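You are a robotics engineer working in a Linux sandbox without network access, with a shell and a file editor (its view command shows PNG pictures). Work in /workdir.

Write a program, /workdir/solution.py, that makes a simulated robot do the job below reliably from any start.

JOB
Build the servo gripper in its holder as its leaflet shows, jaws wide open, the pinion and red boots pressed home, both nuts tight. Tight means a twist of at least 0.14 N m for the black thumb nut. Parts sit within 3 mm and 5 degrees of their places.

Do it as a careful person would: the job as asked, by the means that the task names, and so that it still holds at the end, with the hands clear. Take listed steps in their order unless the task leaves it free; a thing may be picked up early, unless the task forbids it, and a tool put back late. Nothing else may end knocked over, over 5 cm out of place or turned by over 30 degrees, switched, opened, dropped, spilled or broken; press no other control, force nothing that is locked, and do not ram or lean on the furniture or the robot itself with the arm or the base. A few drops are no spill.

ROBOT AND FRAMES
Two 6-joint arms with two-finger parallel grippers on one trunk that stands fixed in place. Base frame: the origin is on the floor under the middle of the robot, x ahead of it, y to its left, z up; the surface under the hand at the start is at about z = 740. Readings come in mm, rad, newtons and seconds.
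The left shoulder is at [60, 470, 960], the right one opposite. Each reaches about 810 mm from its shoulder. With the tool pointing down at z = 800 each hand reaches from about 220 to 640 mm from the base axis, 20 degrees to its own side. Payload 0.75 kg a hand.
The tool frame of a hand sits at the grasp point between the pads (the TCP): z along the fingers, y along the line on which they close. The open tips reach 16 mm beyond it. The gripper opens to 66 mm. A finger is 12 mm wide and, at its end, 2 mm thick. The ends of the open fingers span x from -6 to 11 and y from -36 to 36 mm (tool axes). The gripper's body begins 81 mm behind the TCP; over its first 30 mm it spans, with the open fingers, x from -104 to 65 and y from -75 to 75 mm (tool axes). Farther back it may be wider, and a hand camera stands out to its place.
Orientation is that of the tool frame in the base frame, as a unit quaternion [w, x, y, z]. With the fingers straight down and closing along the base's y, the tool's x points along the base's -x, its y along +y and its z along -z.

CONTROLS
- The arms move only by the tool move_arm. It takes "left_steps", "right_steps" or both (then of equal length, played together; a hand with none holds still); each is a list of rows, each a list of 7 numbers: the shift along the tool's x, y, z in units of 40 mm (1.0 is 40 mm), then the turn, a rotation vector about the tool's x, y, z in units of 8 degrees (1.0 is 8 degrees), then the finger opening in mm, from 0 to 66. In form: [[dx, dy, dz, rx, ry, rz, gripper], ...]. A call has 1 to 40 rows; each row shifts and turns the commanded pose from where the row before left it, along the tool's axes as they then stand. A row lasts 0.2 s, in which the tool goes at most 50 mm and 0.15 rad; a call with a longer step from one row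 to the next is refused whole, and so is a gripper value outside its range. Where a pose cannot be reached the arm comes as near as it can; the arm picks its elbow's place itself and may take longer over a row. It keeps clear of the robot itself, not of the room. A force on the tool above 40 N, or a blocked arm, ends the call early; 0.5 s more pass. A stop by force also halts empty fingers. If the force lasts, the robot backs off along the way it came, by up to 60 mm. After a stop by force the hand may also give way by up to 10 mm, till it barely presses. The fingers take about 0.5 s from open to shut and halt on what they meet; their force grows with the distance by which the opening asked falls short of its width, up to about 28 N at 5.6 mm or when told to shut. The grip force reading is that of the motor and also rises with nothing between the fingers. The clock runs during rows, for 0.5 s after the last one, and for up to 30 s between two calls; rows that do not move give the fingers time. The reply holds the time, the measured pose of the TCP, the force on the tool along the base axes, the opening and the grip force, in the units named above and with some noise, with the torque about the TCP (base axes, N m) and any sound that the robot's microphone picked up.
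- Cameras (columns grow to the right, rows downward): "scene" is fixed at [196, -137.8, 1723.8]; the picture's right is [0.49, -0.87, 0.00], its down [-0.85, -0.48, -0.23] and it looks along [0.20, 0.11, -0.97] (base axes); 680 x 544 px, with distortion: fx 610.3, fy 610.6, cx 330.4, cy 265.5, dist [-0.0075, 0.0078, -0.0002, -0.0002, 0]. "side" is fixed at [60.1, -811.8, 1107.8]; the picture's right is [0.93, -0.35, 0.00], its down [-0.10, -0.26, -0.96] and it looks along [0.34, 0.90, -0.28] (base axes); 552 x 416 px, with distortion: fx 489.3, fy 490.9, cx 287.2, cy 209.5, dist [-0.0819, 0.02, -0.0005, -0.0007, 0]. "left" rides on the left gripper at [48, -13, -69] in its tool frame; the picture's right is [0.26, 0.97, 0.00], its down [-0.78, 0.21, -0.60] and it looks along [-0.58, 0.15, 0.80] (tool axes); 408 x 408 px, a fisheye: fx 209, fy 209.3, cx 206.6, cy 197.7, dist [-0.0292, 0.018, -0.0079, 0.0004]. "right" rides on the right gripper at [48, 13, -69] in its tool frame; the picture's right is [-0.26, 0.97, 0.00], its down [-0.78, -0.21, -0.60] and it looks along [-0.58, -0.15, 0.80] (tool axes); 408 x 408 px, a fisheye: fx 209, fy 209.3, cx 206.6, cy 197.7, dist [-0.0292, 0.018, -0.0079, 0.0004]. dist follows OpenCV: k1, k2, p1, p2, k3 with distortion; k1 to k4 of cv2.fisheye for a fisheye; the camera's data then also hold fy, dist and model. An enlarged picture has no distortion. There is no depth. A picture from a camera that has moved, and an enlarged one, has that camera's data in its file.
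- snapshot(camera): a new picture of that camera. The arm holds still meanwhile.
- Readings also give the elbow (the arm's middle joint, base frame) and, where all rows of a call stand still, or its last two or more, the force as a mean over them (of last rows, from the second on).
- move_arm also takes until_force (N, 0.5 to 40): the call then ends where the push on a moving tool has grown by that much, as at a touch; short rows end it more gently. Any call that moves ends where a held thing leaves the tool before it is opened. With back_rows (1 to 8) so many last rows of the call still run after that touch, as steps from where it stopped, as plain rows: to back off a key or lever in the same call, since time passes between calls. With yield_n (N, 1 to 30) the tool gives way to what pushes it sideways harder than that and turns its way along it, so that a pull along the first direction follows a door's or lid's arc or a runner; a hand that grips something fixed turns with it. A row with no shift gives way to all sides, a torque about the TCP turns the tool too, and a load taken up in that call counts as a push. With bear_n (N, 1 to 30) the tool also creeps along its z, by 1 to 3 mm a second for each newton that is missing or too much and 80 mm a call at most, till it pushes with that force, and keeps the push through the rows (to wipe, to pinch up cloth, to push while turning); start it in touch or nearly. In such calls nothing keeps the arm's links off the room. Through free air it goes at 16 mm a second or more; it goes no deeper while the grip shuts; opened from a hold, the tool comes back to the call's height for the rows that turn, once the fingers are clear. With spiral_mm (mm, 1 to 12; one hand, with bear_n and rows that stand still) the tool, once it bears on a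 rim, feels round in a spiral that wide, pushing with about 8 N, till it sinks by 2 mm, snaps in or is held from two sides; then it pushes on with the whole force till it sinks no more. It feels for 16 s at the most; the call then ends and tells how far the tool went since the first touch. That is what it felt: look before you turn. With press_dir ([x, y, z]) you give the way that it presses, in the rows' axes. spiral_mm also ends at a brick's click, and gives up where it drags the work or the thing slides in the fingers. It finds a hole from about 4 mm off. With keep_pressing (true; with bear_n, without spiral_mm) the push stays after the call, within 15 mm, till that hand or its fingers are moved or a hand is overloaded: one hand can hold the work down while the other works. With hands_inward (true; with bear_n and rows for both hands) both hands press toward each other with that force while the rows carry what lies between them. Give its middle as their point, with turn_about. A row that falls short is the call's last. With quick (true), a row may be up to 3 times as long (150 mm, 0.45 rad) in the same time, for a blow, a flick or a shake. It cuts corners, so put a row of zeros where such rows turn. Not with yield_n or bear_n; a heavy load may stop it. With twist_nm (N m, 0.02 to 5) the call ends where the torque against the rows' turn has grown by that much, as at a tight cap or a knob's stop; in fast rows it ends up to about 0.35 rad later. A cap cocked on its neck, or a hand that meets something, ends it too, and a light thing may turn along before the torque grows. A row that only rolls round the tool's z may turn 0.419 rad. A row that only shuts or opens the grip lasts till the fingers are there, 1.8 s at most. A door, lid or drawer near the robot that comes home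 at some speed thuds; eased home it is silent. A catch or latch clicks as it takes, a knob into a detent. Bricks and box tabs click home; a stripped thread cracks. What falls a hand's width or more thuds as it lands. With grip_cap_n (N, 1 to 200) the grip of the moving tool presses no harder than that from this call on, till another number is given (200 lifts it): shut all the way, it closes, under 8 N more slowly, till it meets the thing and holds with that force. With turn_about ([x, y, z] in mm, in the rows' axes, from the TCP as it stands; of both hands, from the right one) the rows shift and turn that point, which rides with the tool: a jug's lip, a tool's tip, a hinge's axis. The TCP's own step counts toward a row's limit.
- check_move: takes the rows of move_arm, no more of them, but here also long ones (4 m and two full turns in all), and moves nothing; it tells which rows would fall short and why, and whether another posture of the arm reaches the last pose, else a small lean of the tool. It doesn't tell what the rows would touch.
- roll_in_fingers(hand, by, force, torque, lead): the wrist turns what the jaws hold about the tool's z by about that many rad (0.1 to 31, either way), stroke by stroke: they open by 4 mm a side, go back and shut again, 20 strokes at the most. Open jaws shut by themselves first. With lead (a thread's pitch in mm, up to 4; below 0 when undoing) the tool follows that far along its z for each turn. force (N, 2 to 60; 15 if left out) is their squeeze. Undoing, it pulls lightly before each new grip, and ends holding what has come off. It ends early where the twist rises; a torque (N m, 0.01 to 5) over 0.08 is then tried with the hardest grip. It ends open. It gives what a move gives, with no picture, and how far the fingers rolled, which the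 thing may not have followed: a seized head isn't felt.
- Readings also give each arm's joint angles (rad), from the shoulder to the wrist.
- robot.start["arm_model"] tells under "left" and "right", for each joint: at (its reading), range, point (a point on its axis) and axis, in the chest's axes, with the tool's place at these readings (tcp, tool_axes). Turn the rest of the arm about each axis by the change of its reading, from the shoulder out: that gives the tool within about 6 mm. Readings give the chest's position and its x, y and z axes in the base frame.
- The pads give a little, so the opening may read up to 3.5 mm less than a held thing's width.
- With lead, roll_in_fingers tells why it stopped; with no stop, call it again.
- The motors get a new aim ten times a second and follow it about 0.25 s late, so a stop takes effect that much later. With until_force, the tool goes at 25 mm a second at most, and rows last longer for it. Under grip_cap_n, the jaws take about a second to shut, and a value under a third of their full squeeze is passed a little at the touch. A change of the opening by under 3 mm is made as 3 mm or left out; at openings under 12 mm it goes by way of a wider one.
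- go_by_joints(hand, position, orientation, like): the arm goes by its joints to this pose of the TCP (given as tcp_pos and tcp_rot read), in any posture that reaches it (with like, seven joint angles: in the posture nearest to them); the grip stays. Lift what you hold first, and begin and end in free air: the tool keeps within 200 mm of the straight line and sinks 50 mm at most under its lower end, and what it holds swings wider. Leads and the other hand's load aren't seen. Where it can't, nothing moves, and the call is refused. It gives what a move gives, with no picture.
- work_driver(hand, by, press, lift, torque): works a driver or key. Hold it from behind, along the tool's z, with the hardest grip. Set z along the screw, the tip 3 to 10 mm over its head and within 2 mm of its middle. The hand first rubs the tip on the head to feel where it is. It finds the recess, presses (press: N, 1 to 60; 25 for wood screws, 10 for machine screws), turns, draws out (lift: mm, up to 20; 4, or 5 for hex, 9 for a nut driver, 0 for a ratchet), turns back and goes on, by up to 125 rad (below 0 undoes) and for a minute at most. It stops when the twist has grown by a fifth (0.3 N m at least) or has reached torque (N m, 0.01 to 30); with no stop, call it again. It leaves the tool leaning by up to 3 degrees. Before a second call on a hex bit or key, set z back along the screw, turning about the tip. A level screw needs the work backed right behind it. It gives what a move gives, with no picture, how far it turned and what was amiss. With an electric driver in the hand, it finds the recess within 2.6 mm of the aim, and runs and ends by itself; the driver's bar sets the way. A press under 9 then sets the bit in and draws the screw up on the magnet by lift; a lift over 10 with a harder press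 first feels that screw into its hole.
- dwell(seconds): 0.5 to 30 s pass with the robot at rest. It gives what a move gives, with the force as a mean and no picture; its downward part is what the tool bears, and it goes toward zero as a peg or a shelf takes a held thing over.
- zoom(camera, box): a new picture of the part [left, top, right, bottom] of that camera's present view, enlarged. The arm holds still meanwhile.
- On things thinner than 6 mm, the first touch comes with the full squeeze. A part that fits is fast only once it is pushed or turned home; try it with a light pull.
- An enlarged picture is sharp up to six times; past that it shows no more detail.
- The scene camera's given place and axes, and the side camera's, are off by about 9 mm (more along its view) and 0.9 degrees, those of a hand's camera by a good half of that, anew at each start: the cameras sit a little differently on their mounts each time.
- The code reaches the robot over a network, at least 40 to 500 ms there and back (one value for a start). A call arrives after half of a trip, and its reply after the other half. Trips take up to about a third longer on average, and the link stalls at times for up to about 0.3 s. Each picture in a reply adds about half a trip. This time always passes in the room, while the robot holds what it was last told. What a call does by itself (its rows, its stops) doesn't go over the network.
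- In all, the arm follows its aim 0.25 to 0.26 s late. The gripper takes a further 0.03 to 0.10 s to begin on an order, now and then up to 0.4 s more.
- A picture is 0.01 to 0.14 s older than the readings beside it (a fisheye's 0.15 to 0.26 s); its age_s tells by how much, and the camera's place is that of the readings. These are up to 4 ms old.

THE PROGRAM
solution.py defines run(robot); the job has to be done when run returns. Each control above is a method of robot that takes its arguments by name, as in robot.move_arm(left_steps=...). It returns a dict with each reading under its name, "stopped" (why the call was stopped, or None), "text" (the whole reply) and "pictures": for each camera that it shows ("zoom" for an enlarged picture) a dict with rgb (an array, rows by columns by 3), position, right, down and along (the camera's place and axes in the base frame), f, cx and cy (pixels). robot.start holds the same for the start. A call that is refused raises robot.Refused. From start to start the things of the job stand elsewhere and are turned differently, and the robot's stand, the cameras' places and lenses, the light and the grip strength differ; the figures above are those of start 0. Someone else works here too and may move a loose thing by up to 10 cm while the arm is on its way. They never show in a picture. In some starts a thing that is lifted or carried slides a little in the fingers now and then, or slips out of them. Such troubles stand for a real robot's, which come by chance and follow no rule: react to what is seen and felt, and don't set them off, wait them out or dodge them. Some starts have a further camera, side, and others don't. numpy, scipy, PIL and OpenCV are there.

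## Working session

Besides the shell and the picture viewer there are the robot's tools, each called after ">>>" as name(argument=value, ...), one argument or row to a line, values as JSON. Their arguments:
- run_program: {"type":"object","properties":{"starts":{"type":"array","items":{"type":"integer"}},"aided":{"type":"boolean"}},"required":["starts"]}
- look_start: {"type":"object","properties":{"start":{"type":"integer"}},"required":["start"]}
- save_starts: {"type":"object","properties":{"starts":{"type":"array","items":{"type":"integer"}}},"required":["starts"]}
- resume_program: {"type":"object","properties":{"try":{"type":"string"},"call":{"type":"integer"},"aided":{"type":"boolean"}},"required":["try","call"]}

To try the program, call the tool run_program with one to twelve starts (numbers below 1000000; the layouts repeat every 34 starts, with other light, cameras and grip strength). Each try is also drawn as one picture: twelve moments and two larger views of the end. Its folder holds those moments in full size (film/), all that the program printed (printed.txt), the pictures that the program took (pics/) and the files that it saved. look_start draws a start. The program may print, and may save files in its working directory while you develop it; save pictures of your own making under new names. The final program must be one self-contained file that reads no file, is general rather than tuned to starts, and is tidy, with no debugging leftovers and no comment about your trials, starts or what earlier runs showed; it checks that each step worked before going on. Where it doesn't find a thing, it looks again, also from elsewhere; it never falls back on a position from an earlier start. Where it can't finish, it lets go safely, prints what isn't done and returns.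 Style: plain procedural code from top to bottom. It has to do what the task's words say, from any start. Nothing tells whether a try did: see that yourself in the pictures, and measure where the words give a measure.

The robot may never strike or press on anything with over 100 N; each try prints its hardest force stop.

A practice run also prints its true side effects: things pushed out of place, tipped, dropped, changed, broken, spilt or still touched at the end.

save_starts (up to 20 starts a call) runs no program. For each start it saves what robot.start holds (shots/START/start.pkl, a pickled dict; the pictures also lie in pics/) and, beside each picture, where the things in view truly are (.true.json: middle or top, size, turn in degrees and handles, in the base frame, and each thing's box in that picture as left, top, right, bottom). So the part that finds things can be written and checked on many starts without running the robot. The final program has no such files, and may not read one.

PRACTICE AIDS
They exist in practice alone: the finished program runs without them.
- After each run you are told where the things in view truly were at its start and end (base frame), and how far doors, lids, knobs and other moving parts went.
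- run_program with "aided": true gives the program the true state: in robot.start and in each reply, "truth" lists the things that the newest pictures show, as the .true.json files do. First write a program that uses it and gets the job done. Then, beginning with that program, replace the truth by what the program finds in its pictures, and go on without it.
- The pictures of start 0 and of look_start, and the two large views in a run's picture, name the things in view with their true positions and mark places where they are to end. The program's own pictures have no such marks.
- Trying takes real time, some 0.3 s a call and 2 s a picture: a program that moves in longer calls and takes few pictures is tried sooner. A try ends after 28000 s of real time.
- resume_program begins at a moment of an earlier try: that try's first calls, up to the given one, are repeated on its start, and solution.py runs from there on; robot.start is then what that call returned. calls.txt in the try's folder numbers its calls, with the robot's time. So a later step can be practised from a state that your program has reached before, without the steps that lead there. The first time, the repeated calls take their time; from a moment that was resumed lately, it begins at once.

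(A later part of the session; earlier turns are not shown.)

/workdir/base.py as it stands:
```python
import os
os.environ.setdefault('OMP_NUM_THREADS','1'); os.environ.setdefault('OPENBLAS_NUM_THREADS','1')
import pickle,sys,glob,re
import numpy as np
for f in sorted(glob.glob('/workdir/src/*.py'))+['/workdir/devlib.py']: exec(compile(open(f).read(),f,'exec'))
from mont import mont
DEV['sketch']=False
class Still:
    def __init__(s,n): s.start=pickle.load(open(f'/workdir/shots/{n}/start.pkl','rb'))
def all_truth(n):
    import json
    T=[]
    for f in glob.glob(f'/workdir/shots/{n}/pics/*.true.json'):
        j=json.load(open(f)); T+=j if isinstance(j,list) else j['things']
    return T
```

```bash
cd /workdir && cat src/k_steps.py src/m_run.py
```

```text
# ---------------------------------------------------------------------------
# Building in
# ---------------------------------------------------------------------------

JAW_OPEN, BOOT_HEIGHT = 39.6, 29.6

# The leaflet's steps in their order, with each part's seat in the housing's frame.
STEPS = [("servo", shift(10, 0, 7.7)), ("plate", shift(0, 0, 45)), ("pinion", shift(0, 0, 45.5)),
         ("rack", shift(JAW_OPEN, 0, 49)), ("rack", turn_z(np.pi) @ shift(JAW_OPEN, 0, 49)), ("cover", shift(0, 0, 57)),
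         ("nut", shift(0, STUD_Y, 65)), ("nut", shift(0, -STUD_Y, 65)),
         ("boot", shift(JAW_OPEN, 0, 49 + BOOT_HEIGHT)), ("boot", turn_z(np.pi) @ shift(JAW_OPEN, 0, 49 + BOOT_HEIGHT))]

# For each kind: how high over its seat it first touches, how far it has to sink from there to be in,
# and how high and at how many degrees it may stand once it is let go.
ENTRY = {"servo": 25.5, "plate": 28, "pinion": 4.5, "rack": 9, "cover": 16, "nut": 8, "boot": 20.5}
ENTERED = {kind: 4.2 for kind in ENTRY} | {"pinion": 2.6}
STANDS_HIGH = {kind: 2.8 for kind in ENTRY} | {"plate": 5.5, "pinion": 4.5, "nut": 9.5, "boot": 14}
LEANS = {kind: 4.5 for kind in ENTRY} | {"plate": 8, "nut": 9, "boot": 9}

# Where the fingertips may press a part home, and with how many newtons, one after the other.
PRESS_POINTS = {kind: [(0, 0, SHAPES[kind]["high"][2])] for kind in ("pinion", "boot")}
PRESS_POINTS["plate"] = [(x, y, 4) for x in (-26, 26) for y in (-STUD_Y, 0, STUD_Y)]
PRESS_FORCES = {kind: (10, 15, 20, 24, 28, 31) for kind in PRESS_POINTS} | {"plate": (8, 12)}

# For each kind: how truly it has to be aimed in mm, and how far from its middle that still counts.
FITS = {"servo": (0.3, 20), "plate": (0.25, 33), "pinion": (0.25, 12), "rack": (0.3, 35), "cover": (0.25, 33),
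        "nut": (0.25, 0), "boot": (0.5, 10)}
OFFSETS = [(0, 0), (0, 0), (0.8, 0), (-0.8, 0), (0, 0.8), (0, -0.8), (1.1, 1.1), (-1.1, -1.1), (1.1, -1.1), (-1.1, 1.1)]


def over_seat(work, arm, seat, height):
    return carrying_to(arm, lifted(holder_pose(work) @ seat, height))


def seat_miss(work, arm, seat):
    """How the held part lies against its seat, along the holder's axes."""
    pose = inverse(holder_pose(work)) @ true_tool(work, arm) @ arm["in hand"]
    return np.concatenate([pose[:3, 3] - seat[:3, 3], to_six(pose @ inverse(seat))[3:]])


def shows_colour(work, view, kind, pose):
    """Whether a view has the kind's colour within its outline at that pose, where the fingers do not hide it."""
    outline_mask = covered_by(work, view, bodies_of(kind, pose))
    outline_mask &= ~covered_by(work, view, placed(true_camera(work, view), hand_screens(work, view)))
    return coloured(mark_colours(view), COLOURS[kind])[outline_mask].sum() > 0.65 * outline_mask.sum()


def look_at_built(work, camera, part, heights=(0,)):
    """How a part that was built in lies against its seat, along the seat's axes, or None if it is not seen there."""
    kind, pose = part["kind"], holder_pose(work) @ part["seat"]
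    slides = 12 if kind in ("rack", "boot") else 2
    view = take_view(work, camera, swept(apply(pose, SHAPES[kind]["corners"]), heights), 6 + slides)
    to_camera = inverse(true_camera(work, view))
    screens = hand_screens(work, view) + placed(to_camera @ holder_pose(work), built_bodies(work, but=part))
    pivot = to_camera @ pose
    starts = [about(pivot, shift(along, 0, height))
              for height in heights for along in ((0, -6, 6) if slides > 2 else (0,))]
    if kind == "plate":
        starts += [about(pivot, shift(0, 0, 2.5) @ tilt(side * 4 * DEG)) for tilt in (turn_x, turn_y) for side in SIDES]
    doubt = spread([slides, 1.0, 1.5 + max(heights)], 2)
    fit = locate(view, [(SHAPES[kind], pivot)], pivot, doubt, screens, starts, 4, keep=6 if kind == "plate" else 3)
    note("built", kind, camera, "found %.2f n %d" % (fit["found"], fit["count"]), six(from_six(fit["six"])))  #D
    sketch(view, "built", [(SHAPES[kind], fit["motion"] @ pivot)], screens)  #D
    if kind == "boot" and not shows_colour(work, view, kind, pose @ from_six(fit["six"])):
        note("NOT RED")  #D
        return None
    return fit["six"] if fit["found"] > EDGES_NEEDED[kind] and fit["count"] > 20 else None


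def look_at_seated(work, camera, part):
    """Like look_at_built, for a part that may still stand high."""
    look_at_housing(work, camera)
    return look_at_built(work, camera, part, np.arange(0, STANDS_HIGH[part["kind"]], 3.5))


def is_seated(kind, off):
    """Whether a part that lies so far off its seat is in it, if not yet pressed or screwed home or slid open."""
    if off is None:
        return False
    along = 14 if kind in ("rack", "boot") else 2.8
    turned = abs(off[5]) if SYMMETRY[kind] <= 2 else 0
    return (abs(off[0]) < along and abs(off[1]) < 2.8 and -4 < off[2] < STANDS_HIGH[kind]
            and max(np.hypot(*off[3:5]), turned) < LEANS[kind] * DEG)


def lies_flat(off):
    return off is not None and off[2] < 1.5 and np.hypot(*off[3:5]) < 1.5 * DEG


def confirm_seated(work, arm, part):
    """Like look_at_seated. Where the first view has the part off its seat, two more views have their say."""
    offs = [look_at_seated(work, arm["hand"], part)]
    for swing in () if is_seated(part["kind"], offs[0]) else (35, -35):
        camera = go_and_look(work, (holder_pose(work) @ part["seat"])[:3, 3], swing, 100)
        offs.append(look_at_seated(work, camera, part) if camera else None)
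    seen = [off for off in offs if off is not None]
    return np.median(seen, axis=0) if len(seen) > len(offs) / 2 else None


def jaw_parts(work, seat):
    """The rack and the boot that are built in on the seat's side."""
    return [part for part in work["parts"] if part["state"] == "built" and part["kind"] in ("rack", "boot")
            and part["seat"][0, 3] * seat[0, 3] > 0]


def jaw_place(work, camera, seat):
    """Look how far out the jaw on the seat's side has slid, and keep that in mind. Gives how far, or None."""
    parts = sorted(jaw_parts(work, seat), key=lambda part: part["kind"])
    off = look_at_built(work, camera, parts[0])
    if not is_seated(parts[0]["kind"], off):
        return None
    place = min(abs((parts[0]["seat"] @ from_six(off))[0, 3]), JAW_OPEN + 1.2)
    for part in parts:
        part["seat"] = shift(np.sign(seat[0, 3]) * place - part["seat"][0, 3], 0, 0) @ part["seat"]
    return place


def find_jaw(work, seat):
    """Like jaw_place, from the scene camera and else from a hand."""
    make_room(work)
    look_at_housing(work, "scene")
    place = jaw_place(work, "scene", seat)
    for swing in (0, 40, -40):
        camera = go_and_look(work, (holder_pose(work) @ seat)[:3, 3], swing, 100) if place is None else None
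        if camera:
            look_at_housing(work, camera)
            place = jaw_place(work, camera, seat)
    return place


def seat_now(work, kind, seat):
    """A boot's seat goes with its rack."""
    if kind != "boot":
        return seat
    return shift(jaw_parts(work, seat)[0]["seat"][0, 3] - seat[0, 3], 0, 0) @ seat


def look_again(work, arm, seat, mm, degrees):
    """Look at the held part and at where it is to go. Tells whether it is still held so that it can go there."""
    seen = look_in_hand(work, arm, mm, degrees)
    look_at_housing(work, arm["hand"])
    return seen and hold_for(work, arm, holder_pose(work) @ seat)[0] < 29


def bring_over(work, arm, seat):
    """Bring the held part close over its seat. Gives the seat, turned as the hand needs it; None if it can't go in."""
    kind, (cost, pose) = arm["holds"]["kind"], hold_for(work, arm, holder_pose(work) @ seat)
    if cost > 29:
        return None
    angles = stroke_range(work, arm, lifted(pose, 5), arm["grasp"], 3.0) if kind == "nut" else []
    seat = inverse(holder_pose(work)) @ pose @ turn_z(angles[len(angles) // 4] if len(angles) else 0)
    travel(work, arm, over_seat(work, arm, seat, ENTRY[kind] + 22))
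    if not look_again(work, arm, seat, 2.5, 4):
        return None
    if kind == "boot":
        jaw_place(work, arm["hand"], seat)
        seat = seat_now(work, kind, seat)
    sink(work, arm, over_seat(work, arm, seat, ENTRY[kind]), (11,), arm["in hand"][:3, 3])
    return seat if look_again(work, arm, seat, 0.6, 1) else None


def peck(work, arm, seat, offset):
    """One try to get the held part started in its seat, so far off the seat's axis. Tells whether it went in."""
    kind, point = arm["holds"]["kind"], arm["in hand"][:3, 3]
    pose = over_seat(work, arm, shift(*offset, 0) @ seat, ENTRY[kind])
    take_aim(work, arm, pose, point, *FITS[kind])
    arm["bound"] = True
    for depth in (3.5, 6.0, None):
        if depth:
            swing_by(work, arm, miss(work, arm, pose, point)[0][2] - depth, point)
        else:
            rub(work, arm, pose, point, FITS[kind][1])
        note("peck", offset, depth, six(from_six(seat_miss(work, arm, lifted(seat, ENTRY[kind])))), arm["force"].round())  #D
        if miss(work, arm, pose, point)[0][2] > ENTERED[kind]:
            return True
    return kind == "nut"


def slide_down(work, arm, seat):
    """Lower a part that has gone in for as far as it slides. Gives its height over the seat."""
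    kind, point = arm["holds"]["kind"], arm["in hand"][:3, 3]
    height, stalls = seat_miss(work, arm, seat)[2], 0
    while height > 0.3 and stalls < 3:
        before = height
        nudge(work, arm, over_seat(work, arm, seat, max(height - 6, -3.5)), point)
        height = seat_miss(work, arm, seat)[2]
        note("slid", six(from_six(seat_miss(work, arm, seat))), arm["force"].round())  #D
        if before - height < 1.5 and height < (6 if kind == "boot" else 2.5):
            break
        if before - height < 1.5:
            rub(work, arm, over_seat(work, arm, seat, 0), point, FITS[kind][1], 4.0)
            height, stalls = seat_miss(work, arm, seat)[2], stalls + 1
            note("rubbed", six(from_six(seat_miss(work, arm, seat))), arm["force"].round())  #D
    return height


def draw_out(work, arm, seat):
    """Lift the held part clear of its seat again."""
    kind, point = arm["holds"]["kind"], arm["in hand"][:3, 3]
    ease_off(work, arm)
    for up in np.arange(seat_miss(work, arm, seat)[2] + 6, ENTRY[kind], 6):
        nudge(work, arm, over_seat(work, arm, seat, up), point)
    swing_by(work, arm, ENTRY[kind] + 5 - seat_miss(work, arm, seat)[2], point)
    arm["bound"] = False


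def lower_in(work, arm, seat):
    """Get the held part into its seat. Tells whether it went down far enough."""
    kind = arm["holds"]["kind"]
    for offset in OFFSETS:
        sink(work, arm, over_seat(work, arm, seat, ENTRY[kind]), (5,), arm["in hand"][:3, 3])
        entered = peck(work, arm, seat, offset)
        housing_touched(work)
        peek(work, "peck")  #D
        if entered:
            look_again(work, arm, seat, 0.6, 1.5)
            if kind == "nut":
                entered = np.hypot(*seat_miss(work, arm, seat)[:2]) < 3
            else:
                entered = slide_down(work, arm, seat) < STANDS_HIGH[kind]
        if entered and kind == "boot":
            look_again(work, arm, seat, 0.6, 1.5)
            entered = is_seated(kind, seat_miss(work, arm, seat))
            note("on the post", entered, six(from_six(seat_miss(work, arm, seat))), truth("boot"))  #D
        if entered:
            return True
        draw_out(work, arm, seat)
        if not look_again(work, arm, seat, 1.0, 3):
            break
    return False


def press_till_snap(work, arm, point, forces, least):
    """Press harder and harder till a snap has been heard, and with so many newtons at least."""
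    for newtons in forces:
        if newtons > least and "snap" in work["heard"] or press_down(work, arm, newtons, point):
            break
        note("pressed", newtons, apply(inverse(holder_pose(work)) @ true_tool(work, arm), point).round(1), arm["force"], repr(work["heard"]))  #D


def push_outward(work, arm, tool, seat):
    """Slide the jaw that the fingers hold against its end stop. The tool's pose is that for a jaw at JAW_OPEN."""
    for beyond in (1.5, 3.5):
        nudge(work, arm, shift(holder_pose(work)[:3, 0] * np.sign(seat[0, 3]) * beyond) @ tool)
        note("opened out", apply(inverse(holder_pose(work)), -miss(work, arm, tool)[0] + holder_pose(work)[:3, 3]).round(1), arm["force"].round())  #D


def wide_open(seat):
    """The seat of a rack or a boot with its jaw wide open."""
    return shift(np.sign(seat[0, 3]) * JAW_OPEN - seat[0, 3], 0, 0) @ seat


def build_in(work, arm, seat):
    """Put the held part into its seat and let go of it. If it does not go in, the hand keeps it."""
    part = arm["holds"]
    kind, seat = part["kind"], bring_over(work, arm, seat)
    work["heard"] = ""
    if seat is None or not lower_in(work, arm, seat @ shift(-1.2 * (kind == "rack"), 0, 0)):
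        return
    if kind in ("pinion", "boot"):
        press_till_snap(work, arm, arm["in hand"][:3, 3], (8, 12, 16) if kind == "pinion" else (7,), 16)
        ease_off(work, arm)
    if kind in ("rack", "boot"):
        seat = wide_open(seat)
        push_outward(work, arm, over_seat(work, arm, seat, seat_miss(work, arm, seat)[2] - 1), seat)
    if kind == "nut":
        start_thread(work, arm, seat)
    let_go(work, arm, max(arm["width"], arm["grasp"]["width"] - 1))
    part.update(state="built", seat=seat, pose=holder_pose(work) @ seat, snapped="snap" in work["heard"])
    peek(work, "let go")  #D
    part["off"] = confirm_seated(work, arm, part)
    part["home"] = lies_flat(part["off"]) if kind == "plate" else part["snapped"] and kind == "pinion"
    if not is_seated(kind, part["off"]):
        lose(part)


def pressing_hand(work, part, point):
    """The arm that best presses on a point of a built part, and its tool's pose in the part's frame."""
    pose = holder_pose(work) @ part["seat"]
    own, bodies = (SHAPES[part["kind"]], lifted(pose, -2)), obstacles(work, but=part)
    grasps = grasps_in(shift(point), [(0, 0, 0, heading, 0, 0) for heading in range(0, 360, 20)], np.arange(0, 51, 10))
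    choices = [(posture_cost(arm, pose @ grasp["pose"]) + 3 * grasp["cost"], arm, grasp["pose"])
               for arm in work["arms"].values() for grasp in grasps]
    choices.sort(key=lambda choice: choice[0])
    return min(choices[:40], key=lambda choice: choice[0] + crowding_cost(work, bodies, own, pose @ choice[2], 0))[1:]


def push_home(work, part):
    """Press a part that stands in its seat home with the shut fingertips, where it is highest. Tells whether it is."""
    kind = part["kind"]
    point = max(PRESS_POINTS[kind], key=lambda point: apply(from_six(part["off"]), point)[2] - 0.01 * abs(point[1]))
    arm, in_part = pressing_hand(work, part, point)
    make_room(work, arm)
    travel(work, arm, lifted(holder_pose(work) @ part["seat"] @ in_part, 38), 0)
    off = look_at_seated(work, arm["hand"], part)
    off = np.zeros(6) if off is None else off
    tool = holder_pose(work) @ part["seat"] @ shift(off[0], 0, 0) @ in_part
    height, work["heard"] = max(apply(from_six(off), point)[2] - point[2], 0), "snap" if part["snapped"] else ""
    sink(work, arm, tool, (height + 14, height + 5))
    arm["bound"] = True
    sink(work, arm, tool, np.arange(height, -3, -3))
    press_till_snap(work, arm, TIP, PRESS_FORCES[kind], 20)
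    height = -miss(work, arm, tool)[0][2]
    peek(work, "pushed")  #D
    ease_off(work, arm)
    arm["bound"] = False
    housing_touched(work)
    glide(work, arm, within_reach(arm, lifted(tool, 35)), 8.0)
    note("pushed", height, repr(work["heard"]), truth(kind))  #D
    part["snapped"] = "snap" in work["heard"]
    if kind != "plate" and height > -3:
        return height < (3.0 if part["snapped"] else 0.8)
    part["off"] = confirm_seated(work, arm, part)
    if not is_seated(kind, part["off"]):
        lose(part)
    return kind == "plate" and lies_flat(part["off"])


def open_jaw(work, part):
    """Take a jaw by its post or its boot and slide it wide open."""
    holds, seated = holds_for(work, part), holder_pose(work) @ part["seat"]
    costs = hold_costs(work, part, seated, APPROACH_GAP - 1, ("build",)) + [grasp["cost"] for _, grasp in holds]
    if costs.min() == np.inf:
        return
    arm, grasp = holds[np.argmin(costs)]
    pose = best_hold(work, arm, part["kind"], seated, grasp, obstacles(work, but=part), APPROACH_GAP - 1)[1]
    in_seat = inverse(seated) @ pose @ grasp["pose"]
    make_room(work, arm)
    travel(work, arm, lifted(pose @ grasp["pose"], LOOK_HEIGHT), min(grasp["width"] + 2 * APPROACH_GAP, WIDE_OPEN))
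    look_at_housing(work, arm["hand"])
    jaw_place(work, arm["hand"], part["seat"])
    if settle(work, arm, holder_pose(work) @ part["seat"] @ in_seat, (24, 14, 5, 0)):
        arm["bound"] = True
        grip(work, arm, part["kind"])
        push_outward(work, arm, holder_pose(work) @ wide_open(part["seat"]) @ in_seat, part["seat"])
        housing_touched(work)
    let_go(work, arm, grasp["width"])


def keep_open(work, part):
    """See to it that a jaw is wide open. Tells whether it is."""
    for tries_left in (2, 1, 0):
        place = find_jaw(work, part["seat"])
        note("jaw", place, truth("rack"), truth("holder"))  #D
        if place is None:
            lose(part)
            return False
        if place > JAW_OPEN - (0.8 if tries_left == 2 else 1.5):
            return True
        if tries_left:
            open_jaw(work, part)
    return False
# ---------------------------------------------------------------------------
# The job
# ---------------------------------------------------------------------------

TRIES_PER_STEP = 12


def set_up(work):
    """Find the holder and learn each arm's offsets. Tells whether that worked."""
    if not any(find_holder(work) for _ in range(3)):
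        return False
    return all(any(calibrate(work, arm) for _ in range(2)) for arm in work["arms"].values())


def avoid(work, arm, kind, tool):
    """Holding that kind of part at this pose of the tool has failed, so plans will prefer other ways."""
    work["failed"].append({"hand": arm["hand"], "kind": kind, "tool": tool})


def move_part(work, parts, seat, detour=False):
    """Take the handiest of the parts, and build it in or set it down on its way there."""
    plans = [(plan(work, part, holder_pose(work) @ seat, detour), part) for part in parts]
    plans = [(*choice, part) for choice, part in plans if choice]
    if not plans:
        for part in parts:
            part.update(pose=None, last=None)
        return
    _, arm, grasp, spot, part = min(plans, key=lambda choice: choice[0])
    try:
        if not pick_up(work, arm, part, grasp):
            note("PICK FAILED", part["kind"], truth(part["kind"]))  #D
            avoid(work, arm, part["kind"], last_seen(part) @ grasp["pose"])
        elif spot is not None:
            set_down(work, arm, spot)
        else:
            pose = hold_for(work, arm, holder_pose(work) @ seat)[1]
            build_in(work, arm, seat)
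            if part["state"] != "built":
                note("BUILD FAILED", part["kind"], part["state"], truth(part["kind"]))  #D
                avoid(work, arm, part["kind"], pose @ grasp["pose"])
                free_hands(work)
                lose(part)
    except Slipped:
        note("SLIPPED", part["kind"], arm["opening"], truth(part["kind"]))  #D
        housing_touched(work)
    free_hands(work)


def fetch_early(work):
    """Bring forward each part behind the holder that will be hard to get at once more is built."""
    loose = [part for part in work["parts"] if part["state"] == "loose" and part["pose"] is not None]
    for part in loose:
        x, y, _ = middle_of(part["kind"], part["pose"]) - holder_pose(work)[:3, 3]
        if x > -20 and abs(y) < 170:
            number = max(number for number, (kind, _) in enumerate(STEPS) if kind == part["kind"])
            built_by_then = [{"kind": kind, "state": "built", "seat": seat} for kind, seat in STEPS[:number]]
            cost = pick_costs(dict(work, parts=loose + built_by_then), part).min()
            note("later", part["kind"], (round(x), round(y)), "%.1f" % cost)  #D
            if cost > TIGHT_COST + 0.5 and cost > pick_costs(work, part).min() + 2:
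                move_part(work, [part], STEPS[number][1], detour=True)
                return True
    return False


def part_in(work, kind, seat):
    """The part that is in the seat, or None. One that has dropped into it counts as built in."""
    for part in work["parts"]:
        if part["kind"] == kind and part["state"] == "loose" and part["pose"] is not None:
            off = apart(kind, holder_pose(work) @ seat, part["pose"])
            if is_seated(kind, off):
                part.update(state="built", seat=seat, off=off, snapped=False, home=False)
        if part["kind"] == kind and part["state"] == "built" and np.linalg.norm((part["seat"] - seat)[:2, 3]) < 20:
            return part
    return None


def make_fast(work, part):
    """Press or screw a seated part home, or slide its jaw open. Tells whether it is as it should be."""
    if part["kind"] in PRESS_POINTS and not part["home"]:
        part["home"] = push_home(work, part)
        if not part["home"]:
            return False
    if part["kind"] == "nut":
        return tighten(work, part, 3)
    return part["kind"] not in ("rack", "boot") or keep_open(work, part)


def do_step(work, kind, seat):
    """One step of the leaflet. Tells whether it is done."""
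    for attempt in range(TRIES_PER_STEP):
        if part_in(work, kind, seat) is None:
            picture = survey(work)
            if attempt == 0:
                work["before"] = picture
            if kind == "boot":
                find_jaw(work, seat)
            if attempt < 4 and kind in ("servo", "rack") and fetch_early(work):
                continue
            check_survey(work, DEV["truth"]) if attempt == 0 and kind == "servo" else None  #D
        seat = seat_now(work, kind, seat)
        if part_in(work, kind, seat) is None:
            move_part(work, [part for part in work["parts"] if part["kind"] == kind and part["state"] == "loose"
                             and part["pose"] is not None], seat)
        part = part_in(work, kind, seat)
        if part is not None and make_fast(work, part):
            return True
    return False


def built(work, kind):
    return [part for part in work["parts"] if part["kind"] == kind and part["state"] == "built"]


def build(work):
    """Follow the leaflet. Gives what is not done, or None."""
    if not set_up(work):
        return "nothing is built: the holder was not found, or the hands' cameras could not make it out"
    for number, (kind, seat) in enumerate(STEPS):
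        if not do_step(work, kind, seat):
            return "not built in: " + ", ".join(kind for kind, _ in STEPS[number:])
        note("STEP", kind, truth(kind), truth("holder"))  #D
        checkpoint(work, "done " + kind)  #D
        if kind == "nut" and len(built(work, "nut")) == 2:
            first = part_in(work, *STEPS[number - 1])
            if not any(tighten(work, first, 2) for _ in range(2)):
                return "a nut is not tight, and the boots are not on"
    if not all([do_step(work, kind, seat) for kind, seat in STEPS if kind == "boot"]):
        return "a jaw is not wide open with its boot on"
    return None


def run(robot):
    work = start_work(robot)
    work["parts"] = [{"kind": kind, "state": "loose", "pose": None, "last": None, "height": 6.0} for kind, _ in STEPS]
    try:
        undone = build(work)
    except robot.Refused as refusal:
        undone = "stopped, since the robot refused a move: %s" % refusal
    free_hands(work)
    make_room(work)
    print(undone or "The gripper is built.")
```

```bash
cd /workdir && cat fake.py; cat dev_solution.py; cat build.py
```

```text
# dry run against a kinematic stand-in, to catch slips of the pen before a real try
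from base import *
import base,sys
class Fake:
    class Refused(Exception): pass
    def __init__(s,n):
        s.start=Still(n).start; s.T=all_truth(n); s.start['truth']=s.T; w=start_work(s); s.arms=w['arms']; s.t=0; s.lens=w['lenses']
        s.q={h:a['joints'].copy() for h,a in s.arms.items()}; s.cmd={h:tool_pose(a,a['joints']) for h,a in s.arms.items()}; s.g={h:66. for h in HANDS}
    def reply(s):
        r=dict(time=s.t,heard='snap',stopped=None,text='time',truth=s.T,pictures={})
        for h,a in s.arms.items():
            T=tool_pose(a,s.q[h]); v=to_six(T)[3:]; an=np.linalg.norm(v)
            r.update({h+'_tcp_pos':T[:3,3],h+'_tcp_rot':[np.cos(an/2),*(unit(v)*np.sin(an/2))],h+'_joint angles':np.insert(s.q[h],2,0),h+'_opening':s.g[h],h+'_wrist_force':[0,0,0],h+'_torque':[0,0,0],h+'_grasp_force':0})
        return r
    def move_arm(s,**kw):
        for h,a in s.arms.items():
            for row in kw.get(h+'_steps',[]):
                st=np.array(row[:6])*[40,40,40,8*DEG,8*DEG,8*DEG]
                assert np.linalg.norm(st[:3])<=50 and (np.linalg.norm(st[3:])<=.15 or np.linalg.norm(st[3:5])<1e-6),st
                s.cmd[h]=s.cmd[h]@from_six(st); q=joints_for(a,s.cmd[h]); s.t+=.2
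                q=s.q[h]+wrap(q-s.q[h]); 
                if np.any(q<a['limits'][:,0]) or np.any(q>a['limits'][:,1]): print('LIMIT',q)
                d=q-s.q[h]; s.q[h]=s.q[h]+np.sign(d)*np.maximum(abs(d)-FRICTION_BAND,0)
                s.g[h]=max(row[6],getattr(s,'width',0))
        s.t+=.7; return s.reply()
    def snapshot(s,**kw): return s.reply()
    dwell=snapshot
    def zoom(s,camera,box):
        T=tool_pose(s.arms[camera],s.q[camera])@s.arms[camera]['mount'] if camera in HANDS else s.lens[camera]['pose']
        assert box[2]>box[0] and box[3]>box[1]
        return dict(text='',pictures={'zoom':dict(rgb=np.zeros((408,408,3),np.uint8),position=T[:3,3],right=T[:3,0],down=T[:3,1],along=T[:3,2],f=200,cx=204,cy=204)})
if __name__=='__main__':
    import dev_solution as solution
    F=Fake(int(sys.argv[1]))
    base.locate=lambda *a,**k: dict(motion=np.eye(4),six=np.zeros(6),found=1,count=100,information=np.eye(6))
    base.sketch=lambda *a,**k: None
    base.find_holder=lambda w: survey_truth(dict(w,parts=[]),F.T) or True
    import t33
    def sv(w):
        W=t33.setup(int(sys.argv[1])); w['fixtures']=W['fixtures']; w['mat room']=W['mat room']
        for p in w['parts']:
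            q=[q for q in W['parts'] if q['kind']==p['kind']][0]; W['parts']=[x for x in W['parts'] if x is not q]
            if p['state']=='loose' and p['pose'] is None: p['pose']=q['pose']
    base.survey=sv
    op=base.pick_up
    def pk(work,arm,part,grasp): F.width=grasp['width']-1; return op(work,arm,part,grasp)
    base.pick_up=pk
    fs=base.feel_stroke
    def f(w,a,p,s,idle=None): r=fs(w,a,p,s,idle); return r[0],idle is not None
    base.feel_stroke=f
    os.makedirs('/tmp/fake',exist_ok=True); os.chdir('/tmp/fake'); solution.run(F)
import sys; sys.path.insert(0,'/workdir')
from base import *
import base
def run(robot):
    DEV['sketch']=True
    dev_run(robot,base.run)
"""src/*.py -> final.py (no development lines)"""
import glob,re,sys
parts=[]
for f in sorted(glob.glob('/workdir/src/*.py')):
    s=''.join(l for l in open(f) if not l.rstrip().endswith('#D'))
    parts.append(s.strip('\n'))
s='\n\n\n'.join(parts)+'\n'
open('/workdir/final.py','w').write(s)
compile(s,'final.py','exec')
for w in ('note(','sketch(','peek(','truth','DEV','pickle','open(','checkpoint'):
    for i,l in enumerate(s.split('\n')):
        if re.search(r'(?<![\w_])'+re.escape(w),l): print('LEFT',i+1,l)
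print(len(s.split('\n')),'lines; over 120:',sum(len(l)>120 for l in s.split('\n')))
```

```bash
cd /workdir && (time python3 t52.py 1 6 14) 2>&1 | cut -c1-200 | tail -60
```

```text
1 [485.  -5.] ser:R4 pla:L1 pin:R0 rac:L2 rac:R7m> rac:L0 cov:R6> cov:R2 nut:R1 nut:R0 boo:L7m> boo:L2 boo:R11m> boo:L3 48s
6 [485.  -5.] EARLY-boo:L26a> ser:R3 pla:L2 pin:R0 rac:L2 rac:L1 cov:L3 nut:R1 nut:L0 boo:L5 boo:R8m> boo:L2 50s
14 [485.  95.] ser:L2 pla:L1 pin:R4 rac:L0 rac:L0 cov:L2 nut:L0 nut:L0 boo:L3 boo:R10m> boo:L2 31s

real	2m12.064s
user	2m3.226s
sys	0m0.385s
```

```bash
cd /workdir && python3 - <<'E'
s=open('fake.py').read()
s=s.replace("    base.sketch=lambda *a,**k: None\n","    base.sketch=lambda *a,**k: None\n    base.shows_colour=lambda *a: True\n    lf=base.lies_flat; C=[0]\n    def lies(off):\n        C[0]+=1; return C[0]>1 and lf(off)\n    base.lies_flat=lies\n")
open('fake.py','w').write(s)
E
(time python3 fake.py 14) 2>&1 | tail -5; grep -E "STEP|pushed|FAILED" /tmp/fake/log.txt | cut -c1-100 | tail -20
```

```text
not built in: boot, boot

real	0m47.393s
user	0m44.577s
sys	0m0.265s
114 154 pushed -31.99470598314838 'snapsnapsnapsnapsnapsnapsnapsnap' [([572.0, 236.0, 746.0], -72.0,
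116 154 STEP plate [([572.0, 236.0, 746.0], -72.0, 0, [740.0, 752.0]), ([572.0, 236.0, 746.0], -72.0
153 196 STEP pinion [([593.0, -17.0, 752.0], -53.0, 0, [740.0, 765.0]), ([593.0, -17.0, 752.0], -53.
192 242 STEP rack [([386.0, 210.0, 765.0], 66.0, 0, [740.0, 790.0]), ([309.0, 242.0, 765.0], -158.0,
230 278 STEP rack [([386.0, 210.0, 765.0], 66.0, 0, [740.0, 790.0]), ([309.0, 242.0, 765.0], -158.0,
264 315 STEP cover [([314.0, -43.0, 744.0], -63.0, 0, [740.0, 748.0]), ([314.0, -43.0, 744.0], -63.0
380 533 STEP nut [([403.0, -60.0, 748.0], -95.0, 0, [740.0, 756.0]), ([304.0, 183.0, 748.0], -126.0,
494 763 STEP nut [([403.0, -60.0, 748.0], -95.0, 0, [740.0, 756.0]), ([304.0, 183.0, 748.0], -126.0,
589 889 pushed -75.70689503645065 'snapsnapsnapsnapsnapsnapsnapsnapsnap' [([276.0, 82.0, 749.0], 151
603 903 pushed -75.70881279958587 'snapsnapsnapsnapsnapsnapsnapsnapsnap' [([276.0, 82.0, 749.0], 151
617 917 pushed -75.70881279958769 'snapsnapsnapsnapsnapsnapsnapsnapsnap' [([276.0, 82.0, 749.0], 151
631 931 pushed -75.70881279958883 'snapsnapsnapsnapsnapsnapsnapsnapsnap' [([276.0, 82.0, 749.0], 151
645 945 pushed -75.70881279958769 'snapsnapsnapsnapsnapsnapsnapsnapsnap' [([276.0, 82.0, 749.0], 151
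659 959 pushed -75.70881279958826 'snapsnapsnapsnapsnapsnapsnapsnapsnap' [([276.0, 82.0, 749.0], 151
673 973 pushed -75.70881279958792 'snapsnapsnapsnapsnapsnapsnapsnapsnap' [([276.0, 82.0, 749.0], 151
687 986 pushed -75.70881279958701 'snapsnapsnapsnapsnapsnapsnapsnapsnap' [([276.0, 82.0, 749.0], 151
701 1000 pushed -75.70881279958815 'snapsnapsnapsnapsnapsnapsnapsnapsnap' [([276.0, 82.0, 749.0], 15
715 1014 pushed -75.70881279958701 'snapsnapsnapsnapsnapsnapsnapsnapsnap' [([276.0, 82.0, 749.0], 15
729 1028 pushed -75.7088127995869 'snapsnapsnapsnapsnapsnapsnapsnapsnap' [([276.0, 82.0, 749.0], 151
743 1042 pushed -75.70881279958667 'snapsnapsnapsnapsnapsnapsnapsnapsnap' [([276.0, 82.0, 749.0], 15
```

```bash
cd /workdir && grep -h " pushed " runs/03[1-4]_*/log.txt runs/029_*/log.txt | awk '{printf "%.1f\n",$4}' | sort -n | uniq -c | awk '{printf "%s:%s ",$2,$1}'; echo
```

```text
-6.7:1 -6.2:1 -2.9:1 -2.3:1 -2.0:1 -1.9:1 -1.5:1 -1.4:1 -1.3:2 -1.2:1 -1.1:5 -1.0:4 -0.9:3 -0.8:1 -0.7:4 -0.6:3 -0.5:4 -0.4:4 -0.3:3 -0.2:4 -0.1:3 -0.0:2 0.1:1 0.2:2 0.4:1 0.5:1 0.7:2 1.1:2 1.2:1 2.6:1 
```

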